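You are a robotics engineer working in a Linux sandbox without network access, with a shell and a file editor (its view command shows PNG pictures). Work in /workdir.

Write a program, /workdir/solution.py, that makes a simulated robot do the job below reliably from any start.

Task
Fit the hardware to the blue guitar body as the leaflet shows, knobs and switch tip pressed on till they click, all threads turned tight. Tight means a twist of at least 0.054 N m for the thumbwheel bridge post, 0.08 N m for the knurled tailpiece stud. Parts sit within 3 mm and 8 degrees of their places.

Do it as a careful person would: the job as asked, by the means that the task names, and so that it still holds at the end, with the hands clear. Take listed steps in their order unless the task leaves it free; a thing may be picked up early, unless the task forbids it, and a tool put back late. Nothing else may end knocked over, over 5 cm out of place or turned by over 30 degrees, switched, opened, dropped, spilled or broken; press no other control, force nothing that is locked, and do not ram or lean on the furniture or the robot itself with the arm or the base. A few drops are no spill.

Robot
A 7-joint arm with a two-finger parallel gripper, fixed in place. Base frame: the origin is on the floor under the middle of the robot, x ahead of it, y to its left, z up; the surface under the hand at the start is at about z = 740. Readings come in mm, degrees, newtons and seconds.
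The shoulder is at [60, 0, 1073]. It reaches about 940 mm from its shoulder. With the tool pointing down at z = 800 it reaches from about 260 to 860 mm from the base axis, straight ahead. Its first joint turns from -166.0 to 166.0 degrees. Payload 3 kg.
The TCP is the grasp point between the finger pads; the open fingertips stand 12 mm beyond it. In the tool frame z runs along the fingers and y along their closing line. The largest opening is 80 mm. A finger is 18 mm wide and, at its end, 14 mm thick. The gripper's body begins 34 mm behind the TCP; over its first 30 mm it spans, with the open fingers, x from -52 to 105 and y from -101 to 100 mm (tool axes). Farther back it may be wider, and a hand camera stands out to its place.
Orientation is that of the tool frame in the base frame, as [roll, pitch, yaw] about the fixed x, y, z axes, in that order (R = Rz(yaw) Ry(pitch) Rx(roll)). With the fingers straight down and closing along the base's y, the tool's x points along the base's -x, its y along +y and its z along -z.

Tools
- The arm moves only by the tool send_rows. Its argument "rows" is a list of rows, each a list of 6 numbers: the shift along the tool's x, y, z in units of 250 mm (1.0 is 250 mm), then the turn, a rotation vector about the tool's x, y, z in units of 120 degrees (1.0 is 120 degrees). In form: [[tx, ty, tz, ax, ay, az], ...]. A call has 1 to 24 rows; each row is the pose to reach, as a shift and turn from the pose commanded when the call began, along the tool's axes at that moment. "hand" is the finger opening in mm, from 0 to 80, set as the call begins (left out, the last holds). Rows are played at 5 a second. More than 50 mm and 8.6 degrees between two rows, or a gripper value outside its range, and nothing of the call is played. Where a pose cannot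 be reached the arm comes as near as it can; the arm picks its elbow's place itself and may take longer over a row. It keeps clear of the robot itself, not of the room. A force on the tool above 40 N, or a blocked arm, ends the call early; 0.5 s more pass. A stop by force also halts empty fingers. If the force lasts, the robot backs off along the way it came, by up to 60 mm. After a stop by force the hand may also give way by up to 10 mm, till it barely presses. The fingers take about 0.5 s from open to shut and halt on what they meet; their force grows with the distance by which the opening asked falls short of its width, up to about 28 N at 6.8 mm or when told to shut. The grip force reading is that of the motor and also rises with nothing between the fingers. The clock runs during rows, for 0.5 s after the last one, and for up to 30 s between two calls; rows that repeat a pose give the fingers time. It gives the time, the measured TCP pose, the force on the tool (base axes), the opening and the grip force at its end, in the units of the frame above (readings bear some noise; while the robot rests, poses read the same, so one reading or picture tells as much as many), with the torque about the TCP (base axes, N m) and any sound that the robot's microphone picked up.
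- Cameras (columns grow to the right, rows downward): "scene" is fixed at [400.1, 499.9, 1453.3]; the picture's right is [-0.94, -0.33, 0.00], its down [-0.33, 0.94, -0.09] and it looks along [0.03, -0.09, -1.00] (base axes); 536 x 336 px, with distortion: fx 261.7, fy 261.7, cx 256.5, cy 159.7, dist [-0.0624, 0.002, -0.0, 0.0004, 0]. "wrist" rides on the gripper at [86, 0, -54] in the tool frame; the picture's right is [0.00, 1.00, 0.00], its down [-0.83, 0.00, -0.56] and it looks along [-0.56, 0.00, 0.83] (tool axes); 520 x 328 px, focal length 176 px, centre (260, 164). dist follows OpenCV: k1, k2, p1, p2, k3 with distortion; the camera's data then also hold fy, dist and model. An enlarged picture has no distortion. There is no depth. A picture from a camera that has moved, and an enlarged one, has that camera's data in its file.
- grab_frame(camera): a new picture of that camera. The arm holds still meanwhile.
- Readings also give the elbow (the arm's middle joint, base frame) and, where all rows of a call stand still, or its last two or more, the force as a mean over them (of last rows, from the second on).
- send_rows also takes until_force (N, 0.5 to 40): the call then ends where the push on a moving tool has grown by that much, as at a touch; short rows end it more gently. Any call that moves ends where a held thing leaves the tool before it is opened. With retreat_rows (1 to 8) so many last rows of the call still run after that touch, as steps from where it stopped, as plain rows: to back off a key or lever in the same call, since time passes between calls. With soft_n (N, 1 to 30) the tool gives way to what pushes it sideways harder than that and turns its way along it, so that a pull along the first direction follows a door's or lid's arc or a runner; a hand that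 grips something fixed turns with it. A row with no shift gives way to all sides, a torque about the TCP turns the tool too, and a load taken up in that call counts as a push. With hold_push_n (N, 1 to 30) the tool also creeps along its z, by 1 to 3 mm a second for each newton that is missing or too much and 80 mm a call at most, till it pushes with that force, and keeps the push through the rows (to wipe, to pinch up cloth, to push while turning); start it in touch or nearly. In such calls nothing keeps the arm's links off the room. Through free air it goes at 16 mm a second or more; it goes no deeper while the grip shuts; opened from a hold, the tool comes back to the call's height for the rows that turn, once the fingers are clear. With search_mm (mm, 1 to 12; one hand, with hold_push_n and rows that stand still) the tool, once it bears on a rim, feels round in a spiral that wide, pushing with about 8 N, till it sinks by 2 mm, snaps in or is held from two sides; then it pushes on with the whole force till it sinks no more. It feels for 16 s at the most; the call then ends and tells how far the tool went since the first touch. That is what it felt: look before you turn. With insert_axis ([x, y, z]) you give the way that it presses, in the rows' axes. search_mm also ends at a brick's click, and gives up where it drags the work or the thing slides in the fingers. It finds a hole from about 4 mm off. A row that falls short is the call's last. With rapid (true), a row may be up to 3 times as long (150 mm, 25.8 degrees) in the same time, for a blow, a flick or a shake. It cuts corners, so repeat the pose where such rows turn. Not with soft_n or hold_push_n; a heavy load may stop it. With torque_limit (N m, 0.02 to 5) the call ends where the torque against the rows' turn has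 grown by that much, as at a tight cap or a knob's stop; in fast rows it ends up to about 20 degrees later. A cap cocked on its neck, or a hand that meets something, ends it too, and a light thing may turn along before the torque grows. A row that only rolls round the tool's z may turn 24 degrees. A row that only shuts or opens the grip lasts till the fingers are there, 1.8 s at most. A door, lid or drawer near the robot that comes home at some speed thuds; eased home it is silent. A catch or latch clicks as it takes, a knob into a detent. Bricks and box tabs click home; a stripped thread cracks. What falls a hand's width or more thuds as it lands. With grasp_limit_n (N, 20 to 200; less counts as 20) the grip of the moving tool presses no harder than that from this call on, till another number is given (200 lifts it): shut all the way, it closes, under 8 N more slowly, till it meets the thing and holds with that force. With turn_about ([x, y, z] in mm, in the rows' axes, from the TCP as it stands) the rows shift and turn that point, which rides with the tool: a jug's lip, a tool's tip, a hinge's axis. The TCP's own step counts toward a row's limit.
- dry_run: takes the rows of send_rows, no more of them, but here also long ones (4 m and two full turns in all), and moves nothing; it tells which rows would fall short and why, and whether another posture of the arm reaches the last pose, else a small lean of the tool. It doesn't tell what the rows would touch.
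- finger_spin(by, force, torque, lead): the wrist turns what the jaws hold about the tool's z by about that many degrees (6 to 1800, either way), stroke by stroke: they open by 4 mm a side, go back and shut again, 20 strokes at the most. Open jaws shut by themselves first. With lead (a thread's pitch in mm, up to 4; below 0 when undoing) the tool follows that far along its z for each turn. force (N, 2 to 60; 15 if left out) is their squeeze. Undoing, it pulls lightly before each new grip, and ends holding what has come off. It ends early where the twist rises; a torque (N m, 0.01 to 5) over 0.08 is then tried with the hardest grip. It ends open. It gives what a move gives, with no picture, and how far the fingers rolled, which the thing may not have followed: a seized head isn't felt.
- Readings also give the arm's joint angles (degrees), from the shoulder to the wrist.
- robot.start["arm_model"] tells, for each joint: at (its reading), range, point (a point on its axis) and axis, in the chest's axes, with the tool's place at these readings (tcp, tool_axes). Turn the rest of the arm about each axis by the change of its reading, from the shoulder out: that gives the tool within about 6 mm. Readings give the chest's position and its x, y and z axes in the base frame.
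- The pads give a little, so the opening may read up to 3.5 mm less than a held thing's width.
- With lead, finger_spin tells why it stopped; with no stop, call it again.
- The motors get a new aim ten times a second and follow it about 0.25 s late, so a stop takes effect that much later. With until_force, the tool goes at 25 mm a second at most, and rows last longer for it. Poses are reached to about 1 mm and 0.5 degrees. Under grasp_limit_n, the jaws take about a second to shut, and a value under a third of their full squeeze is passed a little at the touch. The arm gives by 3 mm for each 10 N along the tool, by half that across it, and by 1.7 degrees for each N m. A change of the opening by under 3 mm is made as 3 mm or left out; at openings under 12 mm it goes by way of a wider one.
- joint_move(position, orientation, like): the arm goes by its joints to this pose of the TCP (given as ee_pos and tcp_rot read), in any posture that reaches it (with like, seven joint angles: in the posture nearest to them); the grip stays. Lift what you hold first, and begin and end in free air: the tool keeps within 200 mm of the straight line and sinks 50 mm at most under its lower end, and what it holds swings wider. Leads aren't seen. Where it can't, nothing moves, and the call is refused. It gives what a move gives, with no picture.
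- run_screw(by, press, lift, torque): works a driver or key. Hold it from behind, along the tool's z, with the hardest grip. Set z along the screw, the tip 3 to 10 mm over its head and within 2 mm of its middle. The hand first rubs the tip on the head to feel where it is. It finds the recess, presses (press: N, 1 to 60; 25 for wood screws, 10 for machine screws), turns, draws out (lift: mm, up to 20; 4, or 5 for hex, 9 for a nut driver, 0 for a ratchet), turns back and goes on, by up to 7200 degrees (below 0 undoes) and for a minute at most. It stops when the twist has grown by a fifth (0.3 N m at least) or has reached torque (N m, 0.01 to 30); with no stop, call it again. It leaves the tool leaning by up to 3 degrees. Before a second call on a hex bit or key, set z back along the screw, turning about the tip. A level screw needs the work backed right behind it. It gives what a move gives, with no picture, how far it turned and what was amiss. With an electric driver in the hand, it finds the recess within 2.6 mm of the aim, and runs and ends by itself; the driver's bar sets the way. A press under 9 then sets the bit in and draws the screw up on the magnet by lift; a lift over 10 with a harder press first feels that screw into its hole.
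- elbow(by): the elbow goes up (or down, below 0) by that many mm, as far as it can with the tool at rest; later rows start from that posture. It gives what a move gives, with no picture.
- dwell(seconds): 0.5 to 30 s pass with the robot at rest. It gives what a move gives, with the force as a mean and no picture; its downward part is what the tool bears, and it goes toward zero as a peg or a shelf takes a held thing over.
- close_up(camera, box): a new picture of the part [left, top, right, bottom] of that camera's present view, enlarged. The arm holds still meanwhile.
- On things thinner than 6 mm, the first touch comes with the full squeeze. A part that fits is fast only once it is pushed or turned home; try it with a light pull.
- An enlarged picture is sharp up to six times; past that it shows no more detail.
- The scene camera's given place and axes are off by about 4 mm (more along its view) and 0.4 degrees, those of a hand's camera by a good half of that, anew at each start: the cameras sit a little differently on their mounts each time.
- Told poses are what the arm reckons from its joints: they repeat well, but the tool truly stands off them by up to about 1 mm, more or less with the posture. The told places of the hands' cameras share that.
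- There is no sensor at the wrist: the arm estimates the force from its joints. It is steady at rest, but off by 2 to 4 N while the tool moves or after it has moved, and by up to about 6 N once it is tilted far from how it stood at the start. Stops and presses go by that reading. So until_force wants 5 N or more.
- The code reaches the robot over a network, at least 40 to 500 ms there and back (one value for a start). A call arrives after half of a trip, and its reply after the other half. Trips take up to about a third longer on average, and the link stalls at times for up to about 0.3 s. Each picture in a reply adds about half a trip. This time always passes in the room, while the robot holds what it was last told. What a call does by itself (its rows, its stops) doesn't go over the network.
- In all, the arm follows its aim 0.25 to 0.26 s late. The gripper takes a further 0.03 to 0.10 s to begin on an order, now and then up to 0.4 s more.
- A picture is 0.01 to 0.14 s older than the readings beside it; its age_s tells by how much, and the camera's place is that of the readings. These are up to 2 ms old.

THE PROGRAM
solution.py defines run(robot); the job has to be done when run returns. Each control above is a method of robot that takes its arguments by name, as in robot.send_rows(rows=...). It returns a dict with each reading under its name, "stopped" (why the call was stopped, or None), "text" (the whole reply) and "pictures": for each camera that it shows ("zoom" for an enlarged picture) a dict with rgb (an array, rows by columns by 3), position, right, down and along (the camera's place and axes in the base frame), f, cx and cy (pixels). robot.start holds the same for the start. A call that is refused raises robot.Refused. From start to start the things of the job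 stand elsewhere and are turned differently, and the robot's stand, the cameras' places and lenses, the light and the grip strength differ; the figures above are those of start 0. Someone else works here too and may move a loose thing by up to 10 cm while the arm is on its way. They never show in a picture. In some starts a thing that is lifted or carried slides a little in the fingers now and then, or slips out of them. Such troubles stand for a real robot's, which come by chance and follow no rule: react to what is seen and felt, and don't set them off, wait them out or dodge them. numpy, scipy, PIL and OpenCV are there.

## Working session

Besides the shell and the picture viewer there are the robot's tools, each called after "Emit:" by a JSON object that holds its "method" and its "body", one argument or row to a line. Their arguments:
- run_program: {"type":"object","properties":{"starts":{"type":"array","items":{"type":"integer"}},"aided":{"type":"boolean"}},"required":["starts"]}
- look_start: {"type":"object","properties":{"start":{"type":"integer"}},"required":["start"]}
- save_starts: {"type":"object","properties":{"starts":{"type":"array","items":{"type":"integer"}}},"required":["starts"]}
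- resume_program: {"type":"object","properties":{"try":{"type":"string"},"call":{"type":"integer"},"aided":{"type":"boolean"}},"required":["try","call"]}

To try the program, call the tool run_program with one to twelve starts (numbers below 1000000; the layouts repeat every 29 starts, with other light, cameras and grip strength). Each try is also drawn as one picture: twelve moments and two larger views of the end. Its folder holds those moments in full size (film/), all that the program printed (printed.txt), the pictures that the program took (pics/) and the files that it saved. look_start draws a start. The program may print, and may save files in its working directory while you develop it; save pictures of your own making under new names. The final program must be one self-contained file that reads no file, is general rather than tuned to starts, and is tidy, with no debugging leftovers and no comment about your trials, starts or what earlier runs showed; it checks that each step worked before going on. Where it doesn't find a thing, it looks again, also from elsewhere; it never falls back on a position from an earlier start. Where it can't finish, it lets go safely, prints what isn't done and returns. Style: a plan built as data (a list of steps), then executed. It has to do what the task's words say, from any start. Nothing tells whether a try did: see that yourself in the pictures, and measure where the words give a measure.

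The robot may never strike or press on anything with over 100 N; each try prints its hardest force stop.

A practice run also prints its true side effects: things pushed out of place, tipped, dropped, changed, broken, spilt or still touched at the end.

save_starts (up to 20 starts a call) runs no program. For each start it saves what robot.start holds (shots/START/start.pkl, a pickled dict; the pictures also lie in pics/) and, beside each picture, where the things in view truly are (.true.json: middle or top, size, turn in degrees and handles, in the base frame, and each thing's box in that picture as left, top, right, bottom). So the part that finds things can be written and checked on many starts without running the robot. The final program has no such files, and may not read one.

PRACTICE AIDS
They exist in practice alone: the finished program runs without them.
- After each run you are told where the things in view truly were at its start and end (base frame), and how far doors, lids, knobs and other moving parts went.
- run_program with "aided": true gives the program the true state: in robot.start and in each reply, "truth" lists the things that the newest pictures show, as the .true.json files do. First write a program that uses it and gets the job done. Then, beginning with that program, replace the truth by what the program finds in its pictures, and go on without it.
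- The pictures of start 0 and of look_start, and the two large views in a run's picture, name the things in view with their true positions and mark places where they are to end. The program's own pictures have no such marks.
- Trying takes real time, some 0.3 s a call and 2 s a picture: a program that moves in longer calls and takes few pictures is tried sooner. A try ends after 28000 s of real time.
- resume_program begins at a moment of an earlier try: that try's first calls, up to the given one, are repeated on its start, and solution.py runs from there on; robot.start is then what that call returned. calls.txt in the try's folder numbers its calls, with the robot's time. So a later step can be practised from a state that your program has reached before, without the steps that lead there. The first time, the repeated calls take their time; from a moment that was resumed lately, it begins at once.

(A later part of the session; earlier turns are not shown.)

```bash
cd /workdir && cat src/40_bench.py
```

```text
# ---------------------------------------------------------------------------
# The bench as a map of heights, to keep the arm clear of what stands there.
# ---------------------------------------------------------------------------

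class Relief:
    """The height of the highest thing over each square millimetre."""

    ORIGIN, SIZE = np.array([-500, -1200]), np.array([1800, 2400])

    def __init__(self, things, floor):
        self.heights = np.full(self.SIZE[::-1], floor, np.float32)
        self.widened = {0: self.heights}
        for thing in things:
            for solid in thing.shape.solids:
                self.add(solid, thing.place)

    def cells(self, points):
        return np.clip(np.round(points[..., :2] - self.ORIGIN).astype(np.int32), 0, self.SIZE - 1)

    def add(self, solid, place):
        corners = apply(place, solid.points)
        cells = np.round(corners[:, :2] - self.ORIGIN)
        low, high = self.cells(corners).min(0), self.cells(corners).max(0) + 1
        patch = self.heights[low[1]:high[1], low[0]:high[0]]
        covered = cv2.fillConvexPoly(np.zeros(patch.shape, np.uint8), cv2.convexHull((cells - low).astype(np.int32)), 1)
        x, y = np.ix_(*[np.arange(a, b) + origin for a, b, origin in zip(low, high, self.ORIGIN)])
        top = np.full(patch.shape, corners[:, 2].max())
        for plane in solid.planes @ inverse(place):
            if 0.15 < plane[2] < 0.99999:
                top = np.minimum(top, (-plane[3] - plane[0] * x.T - plane[1] * y.T) / plane[2])
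        np.maximum(patch, top, out=patch, where=covered > 0, casting="unsafe")

    def under(self, points, margin=0):
        """The greatest height within a margin round each point."""
        if margin not in self.widened:
            form = cv2.MORPH_ELLIPSE if margin < 6 else cv2.MORPH_RECT
            self.widened[margin] = cv2.dilate(self.heights, cv2.getStructuringElement(form, (2 * margin + 1,) * 2))
        cells = self.cells(points)
        return self.widened[margin][cells[..., 1], cells[..., 0]]

    def gap(self, points, margin=0):
        """How high the lowest of the points (last axis but one) is over the map."""
        return (points[..., 2] - self.under(points, margin)).min(-1)

    def in_sight(self, points, eye):
        steps = np.arange(4, 200, 3.0)[:, None] * unit(eye - points)[:, None]
        return self.gap(points[:, None] + steps) > 0


def surroundings(mat):
    """Room to keep out of, beside and behind the mat."""
    width, depth = np.ptp(mat.shape.corners, axis=0)[:2]
    blocks = [slab(rectangle(width + 1200, 600, y=depth / 2 + 320), 0, 900)]
    for side, (distance, height) in itertools.product((-1, 1), ((60, 55), (140, 150))):
        blocks.append(slab(rectangle(600, depth + 100, x=side * (width / 2 + distance + 300)), 0, height))
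    return Thing(Shape([(block, None) for block in blocks], spacing=200), mat.place)


# ---------------------------------------------------------------------------
# What is known of the things on the bench.
# ---------------------------------------------------------------------------

TABLE = 740.0
GUITAR_BODY, GUITAR_TOP, LEAFLET = guitar_body(), guitar_top(), leaflet()
BOARDS = bridge_board(), pickup_board()
FLAT, FLAT_PART = (20, 20, 0.01, 0.01, 0.01, 5), (8, 8, 5, 0.01, 0.01, 10)


def find_mat(view):
    """The green mat that the guitar lies on. Its y axis points away from the robot."""
    spots = view.on_level(np.indices(view.size).T, TABLE)[..., :2].astype(np.float32)
    green, blue = greenish(view.smooth), view.smooth[..., 2] > 1.3 * view.smooth[..., 0] + 5
    green = ndimage.binary_opening(green & (np.linalg.norm(spots, axis=2) < 1300), iterations=2)
    labels, count = ndimage.label(ndimage.binary_dilation(green | ndimage.binary_opening(blue, iterations=2), iterations=3))
    if not green.any():
        raise Trouble("the mat is not in view")
    spots = spots[green & (labels == np.bincount(labels[green]).argmax())]
    centre, sides, yaw = cv2.minAreaRect(spots)
    axes = [turn(Z, yaw + 90 * (sides[1] > sides[0]) + change) for change in np.arange(-5, 5, 0.25)]
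    axes = min(axes, key=lambda frame: np.ptp(spots @ frame[:2, 0]))
    axes = axes @ turn(Z, 180 * (axes[:2, 1] @ centre < 0))
    low, high = np.percentile(spots @ axes[:2, :2], (0.02, 99.98), axis=0)
    return Thing(mat(*(high - low - 12)), axes @ shift(*(low + high) / 2, TABLE))


def find_flat(shape, name, start, yaws, views, palette, known):
    """Finds a big thing that stands flat somewhere on the mat."""
    place, attitudes = start, [pose(axes=start[:3, :3]) @ turn(Z, yaw) for yaw in yaws]
    for reach, step in ((500, 7), (70, 4), (20, 3)):
        centre = apply(place, shape.centre)
        frame = box(centre * (1, 1, 0) + TABLE * Z, reach + 1.5 * shape.radius, reach + 1.5 * shape.radius, 0)
        maps = [ColourMap(view, palette, known, frame, 1 / step) for view in views]
        area, place = likeliest(by_colour(maps, shape), shape, attitudes, centre + lattice((reach, reach, 0), step))
    if area < 15000:
        raise Trouble(f"the {name} is not in view")
    return Thing(shape, fit(shape, place, views, (8, 5, 3, 2), FLAT), name)


@dataclass(eq=False)
class Sighting:
    """A part as the pictures have it, and how well they bear it out."""

    part: Thing
    area: float
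    edges: float
    merit: float

    @property
    def sure(self):
        return self.area > 0.12 and self.edges > 0.3 and self.merit > 0.4


class Bench:
    def __init__(self):
        self.palette = self.mat = self.guitar = None
        self.others, self.loose, self.fitted, self.log = [], [], [], []

    def move_guitar(self, place):
        for part in self.fitted:
            part.place = place @ inverse(self.guitar) @ part.place
        self.guitar = place

    def things(self, without=()):
        guitar = [Thing(shape, self.guitar, "guitar") for shape in (GUITAR_BODY, GUITAR_TOP) if self.guitar is not None]
        return [thing for thing in [self.mat, *guitar, *self.others, *self.fitted, *self.loose] if thing not in without]

    def relief(self, without=(), floor=TABLE):
        return Relief([*self.things(without)[1:], surroundings(self.mat)], floor)

    def airspace(self):
        """The relief to travel over, which allows for parts that are not where they were."""
        return self.relief(floor=TABLE + 37)

    def find_guitar(self, views, palette):
        start = self.mat.place @ shift(z=GUITAR_HEIGHT)
        body = find_flat(GUITAR_BODY, "guitar", start, range(0, 360, 6), views, palette, [self.mat])
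        self.move_guitar(body.place)

    def find_furniture(self, views):
        """Takes the mat, the guitar, the leaflet and the boards from pictures of the whole bench."""
        self.palette, self.mat, self.others = Palette(views[0]), find_mat(views[0]), []
        self.find_guitar(views, self.palette)
        for shape, name in ((LEAFLET, "leaflet"), (BOARDS[1], "board"), (BOARDS[1], "board")):
            self.others.append(find_flat(shape, name, self.mat.place, range(-21, 22, 3), views, self.palette, self.things()))
        self.others[1:] = max(([Thing(shape, board.place, board.name) for shape, board in zip(shapes, self.others[1:])]
                               for shapes in (BOARDS, BOARDS[::-1])),
                              key=lambda boards: sum(edge_support(b.shape, b.place, views, slack=2)[0] for b in boards))

    def screens(self, centre, radius, without=()):
        """The things that may hide some of a part of this size."""
        return [thing for thing in self.things(without)[1:] if thing.corners[:, 2].max() > centre[2]
                and np.linalg.norm(thing.corners[:, :2] - centre[:2], axis=1).min() < radius + 45]

    def locate(self, kind, views, centre, reach, without=()):
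        """The likeliest way in which a part of this kind lies near a point."""
        shape, scale = kind.shape, float(np.clip(25 / kind.shape.radius, 0.7, 1.5))
        views = [view for view in views if view.inside(view.project(centre)[0], 0)]
        if not views:
            return None
        known, frame = self.things(without), box(centre, *np.add(reach, shape.radius + 5))
        maps = [ColourMap(view, self.palette, known, frame, scale) for view in views]
        screens = self.screens(centre, shape.radius, without)
        ground, colours = Relief(known[1:], TABLE), by_colour(maps, shape)
        edge_maps = [EdgeMap(view, centre, 0.8) for view in views]

        def score(attitude, centres):
            place = pose(centres.mean(0)) @ attitude @ pose(-shape.centre)
            edges = sum(edge_map.scores(shape, place, centres - centres.mean(0)) for edge_map in edge_maps)
            return colours(attitude, centres) / kind.area + 1.5 * edges / len(views) / kind.length

        def sighting(start, give, favour=0.0):
            place = fit(shape, start, views, give=give, screens=screens)
            area = colours(pose(axes=place[:3, :3]), apply(place, [shape.centre]))[0] / kind.area
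            borne, whole = edge_support(shape, place, views, screens)
            astray = np.clip(abs(ground.gap(apply(place, shape.at))) - 2, 0, 6)
            merit = area + (2.0 * borne - 0.6 * whole) / len(views) / kind.length - 0.05 * astray + favour
            return Sighting(Thing(shape, place, kind.name), area, borne / max(whole, 1), merit)

        centres = centre + lattice(reach, 1.4 / scale)
        rough = [likeliest(colours, shape, group, centres) for group in kind.attitudes]
        if max(area for area, _ in rough) < 0.08 * kind.area:
            return None
        rough = [improve(score, shape, place, [Z], [0] if kind.round else [3, 2]) for _, place in rough]
        sightings = [sighting(place, FLAT_PART, 0.08) for _, place in rough if tilt_of(place) < 1]
        for _, place in [rough[0], *sorted(rough[1:], key=lambda pair: -pair[0])[:3]]:
            place = improve(score, shape, place, (X, Y) if kind.round else (X, Z, Y), (13, 8, 4), 0 if kind.round else 15)[1]
            sightings.append(sighting(place, (8, 8, 5, 10, 10, 10), 0 if kind.round else -tilt_of(place) / 500))
        return max(sightings, key=lambda sighting: sighting.merit)

    def missing(self, kind):
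        return kind.count - sum(part.name == kind.name for part in self.loose + self.fitted)

    def find_parts(self, views):
        """Looks in the views for the parts whose places are not known, big ones first."""
        width, depth = np.ptp(self.mat.shape.corners, axis=0)[:2]
        spots = apply(self.mat.place, lattice((width / 2, depth / 2, 0), 2.0))
        spots[:, 2] = Relief(self.things(self.loose + self.fitted)[1:], TABLE).under(spots)
        spots = spots[spots[:, 2] < TABLE + GUITAR_HEIGHT + 3]
        frames = [spots[view.inside(view.project(spots)[0])] for view in views]
        for batch, upright_only in itertools.product(BATCHES, (True, False)):
            kinds, sightings = [kind for kind in batch if self.missing(kind) > 0], []
            maps = [ColourMap(view, self.palette, self.things(), frame, 1.0 if batch[0].round else 0.5)
                    for view, frame in zip(views, frames) if kinds and len(frame) > 100]
            for kind in kinds:
                shape, centres = kind.shape, spots + kind.shape.centre[2] * Z
                if kind.round and not upright_only:
                    scores = mean_over_views(colours.blobs(shape.solids[0].material, shape.radius, centres) for colours in maps)
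                else:
                    attitudes = kind.attitudes[0 if upright_only else -1]
                    scores = np.max([by_colour(maps, shape)(attitude, centres) for attitude in attitudes], 0)
                reach = max(8, 0.35 * shape.radius)
                seeds = [spot for spot in peaks(scores, centres, self.missing(kind) + (1 if upright_only else 4), 2 * reach)
                         if scores[spot] > (0.5 if upright_only else 0.25) * scores.max()]
                G=[self.locate(kind, views, centres[spot], (reach, reach, 10)) for spot in seeds]; sightings += G
                self.log.append((kind,[(scores[k]*(kind.area if kind.round and not upright_only else 1),0) for k in seeds],G))
            for sighting in sorted(filter(None, sightings), key=lambda sighting: -sighting.merit):
                part = sighting.part
                if (sighting.sure and (sighting.merit > 0.9 or not upright_only) and self.missing(KINDS[part.name]) > 0
                        and not any(part.overlaps(other) for other in self.loose + self.fitted)):
                    self.loose.append(part)
```

```bash
cd /workdir && cat src/50_arm.py src/60_eyes.py
```

```text
# ---------------------------------------------------------------------------
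# The arm and its hand camera.
# ---------------------------------------------------------------------------

class Trouble(Exception):
    """A step did not go as it should."""


class Unreachable(Trouble):
    """The arm cannot get to a pose safely."""


class Dropped(Trouble):
    """A part has left the fingers."""

    def __init__(self, part):
        super().__init__(f"the {part.name} slipped out of the fingers")
        self.part = part


def upright(yaw, pitch=0.0):
    """The tool pointing down with its camera side towards yaw; a positive pitch raises the camera."""
    return turn(Z, yaw) @ turn(X, 180) @ turn(Y, pitch)


class Kinematics:
    """The arm's joints, from the model that the robot gives."""

    def __init__(self, start):
        model = start["arm_model"]
        chest = pose(start["chest position"], np.transpose(start["chest axes"]))
        self.rest = np.array(model["at"], float)
        self.low, self.high = np.transpose(model["range"])
        self.points, self.axes = apply(chest, model["point"]), unit(np.array(model["axis"]) @ chest[:3, :3].T)
        self.tool = chest @ pose(model["tcp"], Rotation.from_matrix(np.transpose(model["tool_axes"])).as_matrix())

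    def forward(self, joints):
        """The tool's pose, and a point and the direction of each joint's axis."""
        turns = Rotation.from_rotvec(self.axes * (joints - self.rest)[:, None], degrees=True).as_matrix()
        chain, points, axes = np.eye(4), np.empty((7, 3)), np.empty((7, 3))
        for k, (point, axis, rotation) in enumerate(zip(self.points, self.axes, turns)):
            points[k], axes[k] = apply(chain, point), chain[:3, :3] @ axis
            chain = chain @ pose(point - rotation @ point, rotation)
        return chain @ self.tool, points, axes

    def solve(self, target, joints, tidy=0.0, margin=4.0):
        """Joint angles for a tool pose, starting from the given ones; tidy pulls the elbow upright."""
        low, high = self.low + margin, self.high - margin
        joints = np.clip(np.array(joints, float), low, high)
        for step in range(60):
            tool, points, axes = self.forward(joints)
            error = np.r_[target[:3, 3] - tool[:3, 3], 4 * rotation_vector(target @ inverse(tool))]
            settling = tidy and step < 25
            if np.linalg.norm(error) < 0.5 and not settling:
                return joints
            jacobian = np.vstack([np.radians(np.cross(axes, tool[:3, 3] - points)).T, 4 * axes.T])
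            room = np.minimum(joints - low, high - joints)
            outward = (joints - (low + high) / 2) * (jacobian.T @ error) > 0
            free = np.where((room < 1e-6) & outward, 1e-3, 1.0)
            solver = (jacobian * free).T @ np.linalg.inv((jacobian * free) @ jacobian.T + 0.05 * np.eye(6))
            change = solver @ error
            if settling:
                wish = np.sign((low + high) / 2 - joints) * 0.5 * np.maximum(22 - room, 0)
                wish[2] -= tidy * joints[2]
                change += wish - solver @ (jacobian @ wish)
            joints = np.clip(joints + change * min(1.0, 25 / np.abs(change).max()), low, high)
        return None

    def postures(self, target):
        """Ways to hold the tool at a pose with the elbow up."""
        wrist = target[:3, 3] - 207 * target[:3, 2] - self.points[0]
        if np.linalg.norm(wrist) > 820:
            return
        facing = heading(wrist)
        roll = facing - heading((swing(target[:3, 2], -Z) @ target)[:3, 0]) + 180
        steep = angle_between(target[:3, 2], -Z) > 30
        for twist in (0, 80, -80) if steep else (0,):
            last = (roll - twist / 2 - self.low[6] + 16) % 360 + self.low[6] - 16
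            joints = self.solve(target, [facing, 25, 0, 105, twist, 50, last], tidy=0.5)
            if joints is not None and joints[1] > -45 and abs(joints[2]) < 60 and abs(joints[0] - facing) < 70:
                yield joints


def finger_points(opening):
    """Points all over both fingers, in the tool's frame."""
    sections = np.array([(12, 6.2, 0, 13.3), (9.9, 8.8, 0, 13.4), (-5.3, 8.8, 0, 14.6), (-5.4, 8.8, 7, 14.6),
                         (-22.5, 10.7, 16.2, 24.2), (-34, 10.7, 16.2, 24.2)])
    heights = [12, 9.9, 6, 2, -2, -5.3, -9, -13, -17, -22.5, -28, -34]
    half, inner, outer = (np.interp(heights, *sections[::-1, [0, k]].T) for k in (1, 2, 3))
    return np.array([(x, side * (opening / 2 + y), z) for z, h, a, b in zip(heights, half, inner, outer)
                     for x in np.linspace(-h, h, 7) for y in np.linspace(a, b, 5) for side in (1, -1)])


def hand_points():
    """Points over the gripper's body and its camera, in the tool's frame."""
    points = []
    for half, profile in ((101, [(-33, -105), (-33, -34), (33, -34), (33, -105)]),
                          (60, [(-52, -135), (-52, -46), (-33, -46)]),
                          (60, [(33, -38), (88, -46), (105, -56), (105, -105)])):
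        for a, b in zip(profile, profile[1:]):
            line = np.linspace(a, b, int(np.hypot(*np.subtract(a, b)) / 10) + 2)
            points += [(x, y, z) for x, z in line for y in np.linspace(-half, half, half // 5 + 1)]
    return np.array(points + [(x, y, z) for x in (-33, 0, 33) for y in (-101, 101) for z in range(-44, -105, -10)])


HAND_POINTS = hand_points()
PALM = Shape([(slab(rectangle(66, 202), -40, -34), None)], spacing=50)


class Arm:
    """Moves the tool clear of the bench's things, and takes pictures."""

    def __init__(self, robot):
        self.robot, self.reading = robot, robot.start
        self.lens = View.of(robot.start["pictures"]["wrist"])
        self.mount = inverse(self.tool) @ self.lens.camera
        self.correction = np.eye(4)
        self.kinematics = Kinematics(robot.start)
        self.held = None

    @property
    def joints(self):
        return np.array(self.reading["joint angles"])

    @property
    def tool(self):
        return pose(self.reading["ee_pos"],
                    Rotation.from_euler("xyz", self.reading["tcp_rot"], degrees=True).as_matrix())

    @property
    def width(self):
        return max(self.reading["width"], 0.0)

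    @property
    def load(self):
        """The held part where it is now."""
        return self.held.moved(self.tool)

    def call(self, control, **arguments):
        """Runs a control, and notices when the held part is lost in it."""
        before = self.width
        try:
            self.reading = getattr(self.robot, control)(**arguments)
        except self.robot.Refused as refusal:
            raise Trouble(f"{control} was refused: {refusal}") from None
        if self.held and (self.width < before - 2.5 or self.width < 0.7):
            lost, self.held = self.load, None
            raise Dropped(lost)
        return self.reading

    @staticmethod
    def line(start, end, stride=45.0, sweep=8.0):
        """Evenly spaced poses from start (left out) to end."""
        offset, rotation = end[:3, 3] - start[:3, 3], rotation_vector(inverse(start) @ end)
        count = int(max(1, np.ceil(np.linalg.norm(offset) / stride), np.ceil(np.linalg.norm(rotation) / sweep)))
        return [pose(offset * k / count) @ start @ turn(rotation, k / count) for k in range(1, count + 1)]

    def follow(self, poses, **options):
        """Plays the poses as rows, and tells whether that was cut short."""
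        for first in range(0, len(poses), 24):
            steps = [inverse(self.tool) @ target for target in poses[first:first + 24]]
            rows = [[*map(float, step[:3, 3] / 250), *map(float, rotation_vector(step) / 120)] for step in steps]
            if self.call("send_rows", rows=rows, **options)["stopped"]:
                return True
        return False

    def slide(self, target, stride=30.0, **options):
        self.follow(self.line(self.tool, target, stride), **options)
        self.expect(target)

    def feel(self, target, stride=2.0, force=6.0):
        """Moves gently towards a pose, and tells whether it touched something."""
        return self.follow(self.line(self.tool, target, stride), until_force=force)

    def expect(self, target):
        error = inverse(target) @ self.tool
        if np.linalg.norm(error[:3, 3]) > 6 or np.linalg.norm(rotation_vector(error)) > 4:
            raise Trouble(f"the arm fell short ({self.reading['stopped']})")

    def grip(self, opening):
        self.call("send_rows", rows=[[0.0] * 6], hand=float(np.clip(opening, 0, 80)))

    def clear(self, relief, joints, room=0.0):
        """Whether the hand, what it holds and the forearm stay over the relief in a posture."""
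        tool, pivots, _ = self.kinematics.forward(joints)
        links = np.vstack([np.linspace(tool[:3, 3] - 165 * tool[:3, 2], tool[:3, 3] - 215 * tool[:3, 2], 3),
                           np.linspace(pivots[4], pivots[3], 8)])
        if relief.gap(links, 50) < 60:
            return False
        points = [HAND_POINTS, box(np.zeros(3), 9, self.width / 2 + 14, 12), box(np.zeros(3), 9, self.width / 2, 12)]
        if self.held:
            points.append(apply(self.held.place, self.held.shape.at[::7]))
        return not room or relief.gap(apply(tool, np.vstack(points)), 12) > room

    def posture(self, target, relief, room=0.0):
        """The nearest safe posture for a tool pose, or None."""
        postures = [joints for joints in self.kinematics.postures(target) if self.clear(relief, joints, room)]
        return min(postures, key=lambda joints: np.abs(joints - self.joints).sum(), default=None)

    def route(self, target, joints, relief):
        """Postures that lead to a pose at the lowest height at which the way is clear."""
        low = max(self.tool[2, 3], target[2, 3]) if not self.held else min(self.tool[2, 3], target[2, 3])
        for rise in (0, 15, 30, 45, 60, 80, 100, 130, 160, 200, 250, 320):
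            start, end = (shift(z=max(low + rise - tool[2, 3], 0)) @ tool for tool in (self.tool, target))
            first, last = self.kinematics.solve(start, self.joints, margin=0), self.kinematics.solve(end, joints)
            if first is None or last is None:
                continue
            ways = [[first, last]]
            if self.held:
                about = heading(end[:3, 3] - self.kinematics.points[0]) - heading(start[:3, 3] - self.kinematics.points[0])
                over = pose(end[:3, 3], (turn(Z, about) @ start)[:3, :3])
                ways.insert(0, [first, self.kinematics.solve(over, first + about * np.eye(7)[0]), last])
            for way in ways:
                if all(stop is not None for stop in way) and all(
                        self.clear(relief, between, 8 if self.held else 15) for a, b in zip(way, way[1:])
                        for between in np.linspace(a, b, int(np.abs(b - a).max() / 4) + 2)):
                    return start, way, end
        raise Unreachable("there is no clear way")

    def travel(self, target, joints, relief):
        """Goes up, across and down to a pose. A held part is taken across slowly."""
        start, way, end = self.route(target, joints, relief)
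        if start[2, 3] > self.tool[2, 3] + 1:
            self.slide(start)
        if len(way) == 3:
            first = way.pop(0)
            distance = np.linalg.norm(end[:3, 3] - start[:3, 3])
            count = int(max(distance / 28, np.abs(way[0] - first).max() / 3.5)) + 2
            self.follow([self.kinematics.forward(between)[0] for between in np.linspace(first, way[0], count)[1:]])
        hops = int(np.abs(way[1] - way[0])[:4].max() / 60) + 1
        for stop in np.linspace(*way, hops + 1)[1:-1]:
            self.swing_to(self.kinematics.forward(stop)[0], stop)
        self.swing_to(end, way[1])
        if end[2, 3] > target[2, 3] + 0.5:
            self.slide(target)

    def swing_to(self, target, joints):
        angles = Rotation.from_matrix(target[:3, :3]).as_euler("xyz", degrees=True)
        self.call("joint_move", position=target[:3, 3].tolist(), orientation=angles.tolist(), like=joints.tolist())
        self.expect(target)

    def pixels(self, tool, points):
        self.lens.camera = tool @ self.mount @ self.correction
        return self.lens.project(np.asarray(points, float))[0]

    def picture(self, points=None):
        """A hand camera picture, enlarged round the given points."""
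        self.call("dwell", seconds=0.5)
        screens = [Thing(fingers(round(self.width, 1)), self.tool), Thing(PALM, self.tool)]
        screens += [self.load] if self.held else []
        if points is None:
            return View.of(self.robot.grab_frame(camera="wrist")["pictures"]["wrist"], self.correction, screens)
        pixels = np.clip(self.pixels(self.tool, points), 0, self.lens.size)
        half = np.clip((np.ptp(pixels, axis=0) / self.lens.size).max(), 1 / 6, 0.98) * self.lens.size / 2
        middle = np.clip((pixels.min(0) + pixels.max(0)) / 2, half, self.lens.size - half)
        frame = [int(round(v)) for v in (*(middle - half), *(middle + half))]
        return View.of(self.robot.close_up(camera="wrist", box=frame)["pictures"]["zoom"], self.correction, screens)

    def with_eye(self, eye, attitude):
        """The tool pose of the given attitude that has the camera at an eye point."""
        return pose(eye - apply(attitude, self.mount[:3, 3]), attitude[:3, :3])

    def look_from(self, eye, points, relief):
        """A picture of the points from an eye point, or from as near to it as the arm gets."""
        inward = unit((self.kinematics.points[0] - eye) * (1, 1, 0))
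        for back, up in ((0, 0), (40, 0), (0, 60), (90, 0), (90, 60), (150, 30), (220, 60), (-80, 40)):
            options = []
            for yaw, pitch in itertools.product(range(0, 360, 10), (15, 34, 50)):
                tool = self.with_eye(eye + back * inward + up * Z, upright(yaw, pitch))
                pixels = self.pixels(tool, points)
                beyond = max(-pixels.min(), (pixels - self.lens.size * (1, 0.66)).max(), 0)
                spread = np.sqrt(np.prod(np.maximum(np.ptp(pixels, axis=0), (np.ptp(pixels, axis=0) / self.lens.size).max()
                                                    * self.lens.size)) / cv2.contourArea(cv2.convexHull(np.float32(pixels))))
                effort = np.linalg.norm(rotation_vector(inverse(self.tool) @ tool))
                options.append((beyond / 100 + spread + effort / 600, tool))
            options.sort(key=lambda option: option[0])
            for _, tool in options[:24]:
                joints = self.posture(tool, relief, 15)
                if joints is not None:
                    self.travel(tool, joints, relief)
                    return self.picture(points)
        raise Unreachable("the camera cannot get there")


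# ---------------------------------------------------------------------------
# Looking: at the bench, for the parts, at one part, and at a seat on the guitar.
# ---------------------------------------------------------------------------

UNDER_THE_TOP = Shape([(slab(rectangle(600, 400), -GUITAR_HEIGHT, -0.3), None)], spacing=200)


class Eyes:
    def __init__(self, arm, bench):
        self.arm, self.bench = arm, bench

    def get_bearings(self):
        """Finds the guitar and what stands round it, and learns how the hand camera sits."""
        self.find_bench()
        self.look_over()
        self.calibrate()
        self.measure_guitar()

    def find_bench(self):
        arm, start = self.arm, self.arm.tool
        above = Relief([], start[2, 3] - 80)
        for about in (None, 0, 35, -35, 70, -70):
            if about is None:
                pictures = [arm.robot.start["pictures"]["scene"]]
            else:
                tool = turn(Z, about) @ pose(start[:3, 3]) @ upright(heading(start[:3, 3]), 25)
                joints = arm.posture(tool, above)
                if joints is None:
                    continue
                arm.swing_to(tool, joints)
                pictures = [arm.robot.grab_frame(camera=camera)["pictures"][camera] for camera in ("scene", "wrist")]
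            for view in map(View.of, pictures):
                with contextlib.suppress(Trouble):
                    self.bench.mat = find_mat(view)
                    self.bench.find_guitar([view], Palette(view))
                    return
        raise Trouble("the guitar is nowhere to be seen")

    def look_over(self):
        """Takes the big things from pictures of the whole bench."""
        arm, bench = self.arm, self.bench
        frame = pose((*bench.guitar[:2, 3], TABLE), bench.mat.place[:3, :3])
        above = Relief([*bench.things()[1:], surroundings(bench.mat), Thing(LEAFLET, frame @ shift(y=200))], TABLE + 80)
        for eye in ((0, 0, 450), (0, -60, 540), (90, 30, 500)):
            with contextlib.suppress(Trouble):
                views = [arm.look_from(apply(frame, eye), apply(frame, box((20, 140, 0), 560, 260, 0)), above)]
                views += [arm.picture(apply(frame, box((x, 70, 0), 290, 200, 0))) for x in (-270, 270)]
                return bench.find_furniture(views)
        raise Trouble("the things on the bench could not be made out")

    def calibrate(self):
        """Corrects the hand camera's place by where the fingers show in its pictures."""
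        arm, places = self.arm, []
        for opening in (0, 30):
            arm.grip(opening)
            view = arm.picture(apply(arm.tool, box((0, 0, -3), 10, opening / 2 + 20, 17)))
            view.camera, view.screens, shape = arm.mount, [], fingers(arm.width)
            start = places[0] if places else search(shape, [np.eye(4)], [EdgeMap(view, np.zeros(3), 0.5)], lattice((7, 7, 7), 0.4))
            places.append(fit(shape, start, [view], (0.7, 0.5, 0.4) if places else REACHES, (9, 9, 9, 0.01, 0.01, 0.01)))
        arm.correction = inverse(arm.mount) @ inverse(np.mean(places, 0)) @ arm.mount
        arm.grip(80)

    def measure_guitar(self):
        bench, relief = self.bench, self.bench.airspace()
        views = [self.arm.look_from(apply(bench.guitar, (x, -20, 190)), apply(bench.guitar, box((x / 2 - 10, -20, 0), 130, 100, 0)),
                                    relief) for x in (-90, 60)]
        bench.move_guitar(fit(GUITAR_TOP, bench.guitar, views, (4, 3, 2, 1, 0.5, 0.4), (9, 9, 9, 0.01, 0.01, 3), bench.fitted))

    def scan(self, spots, height=300):
        """Looks down on each spot (in the mat's frame) for the parts that are missing."""
        bench, relief, views = self.bench, self.bench.airspace(), []
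        for k, (x, y) in enumerate(spots):
            eye, area = (x + (25 if k % 2 else -25), y - 20, height), box((x, y, 15), 0.53 * height, height / 3, 0)
            with contextlib.suppress(Unreachable):
                views.append(self.arm.look_from(apply(bench.mat.place, eye), apply(bench.mat.place, area), relief))
        for board in bench.others[1:]:
            if sum(view.inside(view.project(board.centre)[0]) for view in views) > 1:
                board.place = fit(board.shape, board.place, views, (2, 1.5, 1), (1, 1, 0.01, 0.01, 0.01, 0.5), bench.loose)
        bench.find_parts(views)

    def columns(self, xs, count=5):
        """Spots in lines from the mat's front edge to its back and on from there to the front."""
        front = self.bench.mat.shape.corners[:, 1].min() + 25
        return [(x, front + 100 * k) for n, x in enumerate(xs) for k in range(count)[::1 if n % 2 else -1]]

    def survey(self):
        """Finds the loose parts afresh, round the boards."""
        bench = self.bench
        bench.loose = []
        self.scan(self.columns([apply(inverse(bench.mat.place), board.centre)[0] for board in bench.others[1:]]))

    def seek(self, kind, near=None):
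        """Looks for a lost part: where it was last, then all over the mat."""
        bench = self.bench
        count, half = bench.missing(kind), bench.mat.shape.corners[:, 0].max()
        if near is not None:
            x, y, _ = apply(inverse(bench.mat.place), near)
            self.scan([(x, y + offset) for offset in (-75, 0, 75)], 280)
        if bench.missing(kind) >= count:
            bench.loose = []
            self.scan(self.columns(np.linspace(-half + 130, half - 130, 4), 6))

    def two_views(self, part, yaw, relief, spread=70):
        """Close pictures of a part from its two sides, with the camera's side of the hand near a yaw."""
        arm, centre = self.arm, part.centre
        around = self.bench.relief([part])
        marks = centre + (apply(part.place, part.shape.at[::len(part.shape.at) // 12]) - centre) * (1, 1, 0)
        marks[:, 2] = np.maximum(marks[:, 2], around.under(marks))
        options = []
        for change, pitch in itertools.product(range(-180, 180, 15), (0, 20, 40)):
            eyes = centre + apply(turn(Z, yaw + change), [(35 - 1.2 * pitch, side, 135) for side in (spread, -spread)])
            tools = [arm.with_eye(eye, upright(yaw + change, pitch)) for eye in eyes]
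            hidden = 1 - np.mean([around.in_sight(marks, eye) for eye in eyes])
            lengthwise = 0 if KINDS[part.name].round else abs(tools[0][:3, 1] @ part.place[:3, 1])
            options.append((abs(change) / 90 + pitch / 10 + 5 * hidden + 2 * lengthwise, tools))
        for _, tools in sorted(options, key=lambda option: option[0]):
            joints = arm.posture(tools[0], relief, 12)
            other = None if joints is None else arm.kinematics.solve(tools[1], joints)
            if other is not None and arm.clear(relief, other, 12):
                points = np.vstack([box(corner, 12, 12, 8) for corner in part.corners[::3]])
                arm.travel(tools[0], joints, relief)
                first = arm.picture(points)
                arm.slide(tools[1], 40)
                return [first, arm.picture(points)]
        raise Unreachable(f"the camera cannot get near the {part.name}")

    def inspect(self, part, yaw):
        """Measures how a loose part lies, and tells whether it is there at all."""
        kind, relief, views = KINDS[part.name], self.bench.airspace(), []
        reach = max(8, 0.25 * kind.shape.radius)
        for change in (0, 90):
            views += self.two_views(part, yaw + change, relief, 70 if change == 0 else 55)
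            sighting = self.bench.locate(kind, views, part.centre, (reach, reach, 10), [part])
            note("inspect", part.name, sighting and (sighting.part.centre.round(1), round(tilt_of(sighting.part.place)), np.round([sighting.area, sighting.edges, sighting.merit], 2)))
            if sighting is None or sighting.merit < 0.2:
                return False
            if sighting.merit > 0.85:
                break
        part.place = sighting.part.place
        return sighting.sure

    def glance(self, part):
        """Takes a last look at a part that the fingers are over, and tells whether it is still there."""
        view = self.arm.picture(np.vstack([box(corner, 5, 5, 3) for corner in part.corners[::3]]))
        screens = self.bench.screens(part.centre, part.shape.radius, [part])
        give = (2, 2, 0.1, 0.2, 0.2, 0.01 if KINDS[part.name].round else 1)
        place = fit(part.shape, part.place, [view], REACHES[1:], give, screens)
        borne, whole = edge_support(part.shape, place, [view], screens)
        note("glance", (place - part.place)[:3, 3].round(1), round(borne), round(whole))
        if borne > 0.3 * whole and whole > 0.3 * KINDS[part.name].length:
            part.place = place
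        return borne > 0.2 * whole or whole < 0.3 * KINDS[part.name].length

    def check_grip(self):
        """Measures how the held part sits between the fingers."""
        arm, held = self.arm, self.arm.held
        view = arm.picture(np.vstack([box(corner, 5, 5, 5) for corner in arm.load.corners[::3]]))
        view.camera, view.screens = arm.mount @ arm.correction, [Thing(fingers(round(arm.width, 1)), np.eye(4))]
        give, edges = (1.0, 0.2, 0.4, 0.3, 3, 0.3), [EdgeMap(view, held.centre, 0.6)]
        turned = [nudge(held.place, np.array([0, 0, 0, 0, angle, 0]), 8 * Z) for angle in range(-24, 25, 3)]
        fall = np.arange(-3, 10, 0.4)[:, None] * unit(arm.tool[2, :3] * (-1, 0, -1))
        options = []
        for start, favour in ((held.place, 1.15), (search(held.shape, turned, edges, fall), 1.0)):
            place = fit(held.shape, start, [view], REACHES[1:], give)
            borne, whole = edge_support(held.shape, place, [view])
            options.append((favour * borne - 0.2 * whole, borne / max(whole, 1), place))
        _, share, place = max(options, key=lambda option: option[0])
        note("grip", (apply(place, held.shape.centre) - held.centre).round(1), rotation_vector(place @ inverse(held.place)).round(1), [round(o[1], 2) for o in options])
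        if share > 0.25:
            held.place = place
        return share > 0.25

    def register(self, views, spot, screens=()):
        """Sets the guitar's place by how it and the parts on it show round a spot of its top."""
        bench = self.bench
        near = [part.moved(inverse(bench.guitar)) for part in bench.fitted]
        near = [part for part in near if np.linalg.norm(part.corners[:, :2] - spot[:2], axis=1).min() < 60]
        solids = [(apply(part.place, solid.points), None) for part in near for solid in part.shape.solids]
        solids += [(solid.points, None) for solid in GUITAR_TOP.solids if np.linalg.norm(solid.centre[:2] - spot[:2]) < 130]
        markings = [(apply(part.place, outline), normal, None) for part in near for outline, normal, _ in part.shape.markings]
        marks = Shape(solids, [*markings, *GUITAR_TOP.markings])
        screens, start = [*screens, Thing(UNDER_THE_TOP, bench.guitar)], bench.guitar
        for _ in range(2):
            place = fit(marks, start, views, give=(3, 3, 0.7, 0.01, 0.01, 0.2), screens=screens)
            borne, whole = edge_support(marks, place, views, screens)
            note("register", (apply(inverse(bench.guitar) @ place, spot) - spot).round(2), round(borne), round(whole))
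            if borne > 0.3 * whole:
                return bench.move_guitar(place)
            start = search(marks, [start], [EdgeMap(view, apply(start, spot), 1.0) for view in views], lattice((12, 12, 0), 0.7))
        raise Trouble("the guitar is not where it was")

    def confirm(self, part, yaw):
        """Measures a part that should be on its seat, and tells whether it shows there."""
        bench = self.bench
        seat = inverse(bench.guitar) @ part.place
        views = self.two_views(part, yaw, bench.airspace(), 60)
        self.register(views, seat[:3, 3], [part])
        screens = [*bench.screens(part.centre, part.shape.radius), Thing(UNDER_THE_TOP, bench.guitar)]
        part.place = bench.guitar @ seat
        start = search(part.shape, [part.place], [EdgeMap(view, part.centre, 0.6) for view in views], lattice((2, 2, 6), 0.5))
        options = []
        for place in (part.place, start):
            place = fit(part.shape, place, views, REACHES[1:], (3, 3, 3, 2, 2, 0.01 if KINDS[part.name].round else 3), screens)
            options.append((*edge_support(part.shape, place, views, screens), place))
        borne, whole, part.place = max(options, key=lambda option: option[0] - 0.3 * option[1])
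        note("confirm", part.name, ((inverse(bench.guitar) @ part.place)[:3, 3] - seat[:3, 3]).round(1), rotation_vector(inverse(bench.guitar @ seat) @ part.place).round(1), round(borne), round(whole))
        return borne > 0.3 * whole
```

```bash
cd /workdir && cat src/35_colour.py | cut -c1-220 | head -170
```

```text
# ---------------------------------------------------------------------------
# Colours, and finding things by their colours and edges.
# ---------------------------------------------------------------------------

# Each material from deep shade to glare, in a light that gives the mat the colour MAT_GREEN.
MAT_GREEN = (95, 112, 95)
COLOURS = {
    "mat": [(42, 50, 42), (65, 76, 64), (91, 107, 90), (118, 136, 116)],
    "walnut": [(60, 43, 33), (90, 66, 52), (120, 90, 74), (150, 116, 98)],
    "maple": [(87, 63, 39), (140, 110, 75), (198, 162, 116), (254, 207, 152), (310, 250, 185)],
    "bare wood": [(12, 29, 38), (45, 30, 18), (76, 49, 29), (111, 78, 52), (148, 103, 68), (189, 135, 85)],
    "blue": [(13, 28, 37), (20, 45, 62), (38, 86, 128), (60, 102, 144), (104, 131, 164), (140, 156, 182), (180, 186, 204)],
    "paper": [(48, 73, 97), (106, 122, 130), (109, 103, 94), (184, 170, 156), (225, 210, 194)],
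    "cream": [(99, 83, 61), (150, 132, 105), (207, 184, 148), (255, 226, 188), (320, 290, 240)],
    "black": [(20, 17, 15), (40, 36, 34), (60, 55, 52), (90, 84, 78)],
    "chrome": [(65, 60, 52), (101, 94, 84), (147, 137, 125), (207, 194, 181), (280, 262, 245), (400, 400, 400)],
    "gold": [(75, 42, 8), (102, 65, 10), (146, 104, 35), (215, 160, 54), (290, 224, 105), (380, 300, 150), (450, 380, 224)],
    "amber": [(87, 53, 10), (130, 85, 20), (182, 120, 30), (200, 140, 60), (241, 181, 112), (280, 208, 153)],
    "orange": [(90, 42, 10), (140, 68, 18), (192, 100, 32), (220, 130, 80)],
}


def greenish(rgb):
    red, green, blue = np.moveaxis(rgb.astype(float), -1, 0)
    return (green > 1.02 * red + 2) & (green > 1.02 * blue + 2)


class Palette:
    """How like each material the colours of one camera are."""

    def __init__(self, view):
        gain = np.median(view.rgb[greenish(view.rgb)], axis=0) / MAT_GREEN
        bins = self.tint(np.indices((64, 64, 64)).reshape(3, -1).T * 4 + 1.5)
        self.tables = {None: np.ones(len(bins), np.float32)}
        for material, colours in COLOURS.items():
            tints = self.tint(np.minimum([0.6 * np.array(colours[0]), *colours] * gain, 255))
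            likeness = [1 / (1 + np.square(np.square(bins - tint).sum(1) / 4)) for tint in tints]
            self.tables[material] = np.max([0.5 * likeness[0], *likeness[1:]], 0)

    @staticmethod
    def tint(rgb):
        red, green, blue = np.log(rgb + 25, dtype=np.float32).T
        return np.c_[(red - green) / 0.05, (blue - green) / 0.075, (red + 2 * green + blue) / 0.8]

    def likeness(self, material, view):
        return self.tables[material][(view.rgb.astype(np.int32) >> 2) @ (4096, 64, 1)]


def patches(view, shape, place):
    """The polygons (in 16ths of a pixel) that a shape covers in a view, with their materials, from far to near."""
    camera = inverse(view.camera) @ place
    eye = inverse(camera)[:3, 3]
    pieces = [(solid.points, solid.material)
              for solid in sorted(shape.solids, key=lambda solid: -np.square(solid.centre - eye).sum())]
    pieces += [(outline, material) for outline, normal, material in shape.markings if normal @ (eye - outline[0]) > 0]
    for points, material in pieces:
        points = apply(camera, points)
        ahead = points[:, 2] > 20
        if not ahead.all():
            front, behind = points[ahead, None], points[~ahead]
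            cuts = front + (behind - front) * (front[..., 2:] - 20) / (front[..., 2:] - behind[:, 2:])
            points = np.vstack([points[ahead], cuts.reshape(-1, 3)])
        if len(points):
            yield cv2.convexHull(np.int32(16 * (view.middle + view.focal * points[:, :2] / points[:, 2:]))), material


class ColourMap:
    """How much better each material explains a view's pixels than the things known to be there."""

    def __init__(self, view, palette, known, frame, scale):
        view, filled = view.levelled(frame, scale)
        self.view, self.palette, self.layers = view, palette, {}
        masks = {material: np.zeros(view.size[::-1], np.uint8) for material in ("mat", None)}
        for thing in [*known, *view.screens]:
            for polygon, material in patches(view, thing.shape, thing.place):
                mask = masks.setdefault(material, np.zeros_like(masks[None]))
                cv2.fillConvexPoly(mask, polygon, 1, shift=4)
        brush = np.ones((2 * int(np.ceil(scale)) + 1,) * 2)
        self.explained = np.max([cv2.dilate(mask, brush) * palette.likeness(material, view)
                                 for material, mask in masks.items()], 0)
        self.counts = np.float32(filled & (masks["mat"] > masks[None]))

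    def layer(self, material):
        if material not in self.layers:
            gain = self.palette.likeness(material, self.view) - self.explained
            self.layers[material] = np.maximum(gain, -0.4 if material == "chrome" else -1) * self.counts
        return self.layers[material]

    def scores(self, shape, attitude, centres):
        """With the shape's centre at each point: the area (square mm) it explains anew, and the share of it in view."""
        result = np.zeros((2, len(centres)))
        pixels = self.view.project(centres)[0]
        seen = self.view.inside(pixels, -1)
        if not seen.any():
            return result
        middle = centres[seen].mean(0)
        pieces = list(patches(self.view, shape, pose(middle) @ attitude @ pose(-shape.centre)))
        materials = sorted({material for _, material in pieces if material})
        corners = np.vstack([polygon[:, 0] for polygon, _ in pieces]) // 16
        low, size = corners.min(0), np.ptp(corners, axis=0) + 2
        template = np.zeros((*size[::-1], len(materials)), np.float32)
        for polygon, material in pieces:
            cv2.fillConvexPoly(template, polygon - 16 * low, [float(material == m) for m in materials], shift=4)
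        pixel, distance = self.view.project(middle)
        moves = np.round(pixels[seen] - pixel).astype(int)
        first = moves.min(0)

        def overlap(image, weights):
            window = cv2.warpAffine(image, np.c_[np.eye(2), -low - first], size + moves.max(0) - first,
                                    flags=cv2.INTER_NEAREST)
            return cv2.matchTemplate(window, weights, cv2.TM_CCORR)[tuple((moves - first).T[::-1])]

        result[0, seen] = sum(overlap(self.layer(material), template[..., k]) for k, material in enumerate(materials))
        result[1, seen] = overlap(self.counts, template.sum(2)) / max(template.sum(), 1)
        return result * [[(distance / self.view.focal) ** 2], [1]]


    def blobs(self, material, radius, centres):
        """How much more of a material there is within a radius of each point than round about, and if it is in view."""
        pixels, depth = self.view.project(centres)
        seen = self.view.inside(pixels, 0)
        layer, scale = np.maximum(self.layer(material), 0), self.view.focal / np.median(depth)
        inner, outer = (cv2.GaussianBlur(layer, (0, 0), k * radius * scale) for k in (0.5, 1.0))
        return np.array([ndimage.map_coordinates(image, pixels.T[::-1], order=0) * seen
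                         for image in (inner - 1.5 * outer, self.counts)])


def mean_over_views(results):
    total, share = sum(results)
    return total / np.maximum(share, 1)


def by_colour(maps, shape):
    """A function that scores a shape in an attitude at many centres by the area that it explains."""
    return lambda attitude, centres: mean_over_views(colours.scores(shape, attitude, centres) for colours in maps)


def peaks(scores, centres, count, apart):
    """The indices of the highest scores at places well apart."""
    scores, found = scores.copy(), []
    for _ in range(count):
        found.append(scores.argmax())
        scores[np.linalg.norm(centres - centres[found[-1]], axis=1) < apart] = -np.inf
    return found


def likeliest(score, shape, attitudes, centres):
    """The highest score of a shape in any of the attitudes at any of the centres, and its place there."""
    scores = np.array([score(attitude, centres) for attitude in attitudes])
    which, spot = np.unravel_index(scores.argmax(), scores.shape)
    return scores.max(), pose(centres[spot]) @ attitudes[which] @ pose(-shape.centre)


def improve(score, shape, place, axes, steps, reach=0):
    """Turns and shifts a shape, step by step, to where it scores highest. The first shift may reach farther."""
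    for step, axis in itertools.product(steps, axes):
        attitudes = [pose(axes=place[:3, :3]) @ turn(axis, angle) for angle in sorted({0, step, -step})]
        offsets = lattice((2.4 + reach, 2.4 + reach, 4), 1.2 if reach else 0.8)
        (best, place), reach = likeliest(score, shape, attitudes, apply(place, shape.centre) + offsets), 0
    return best, place
```

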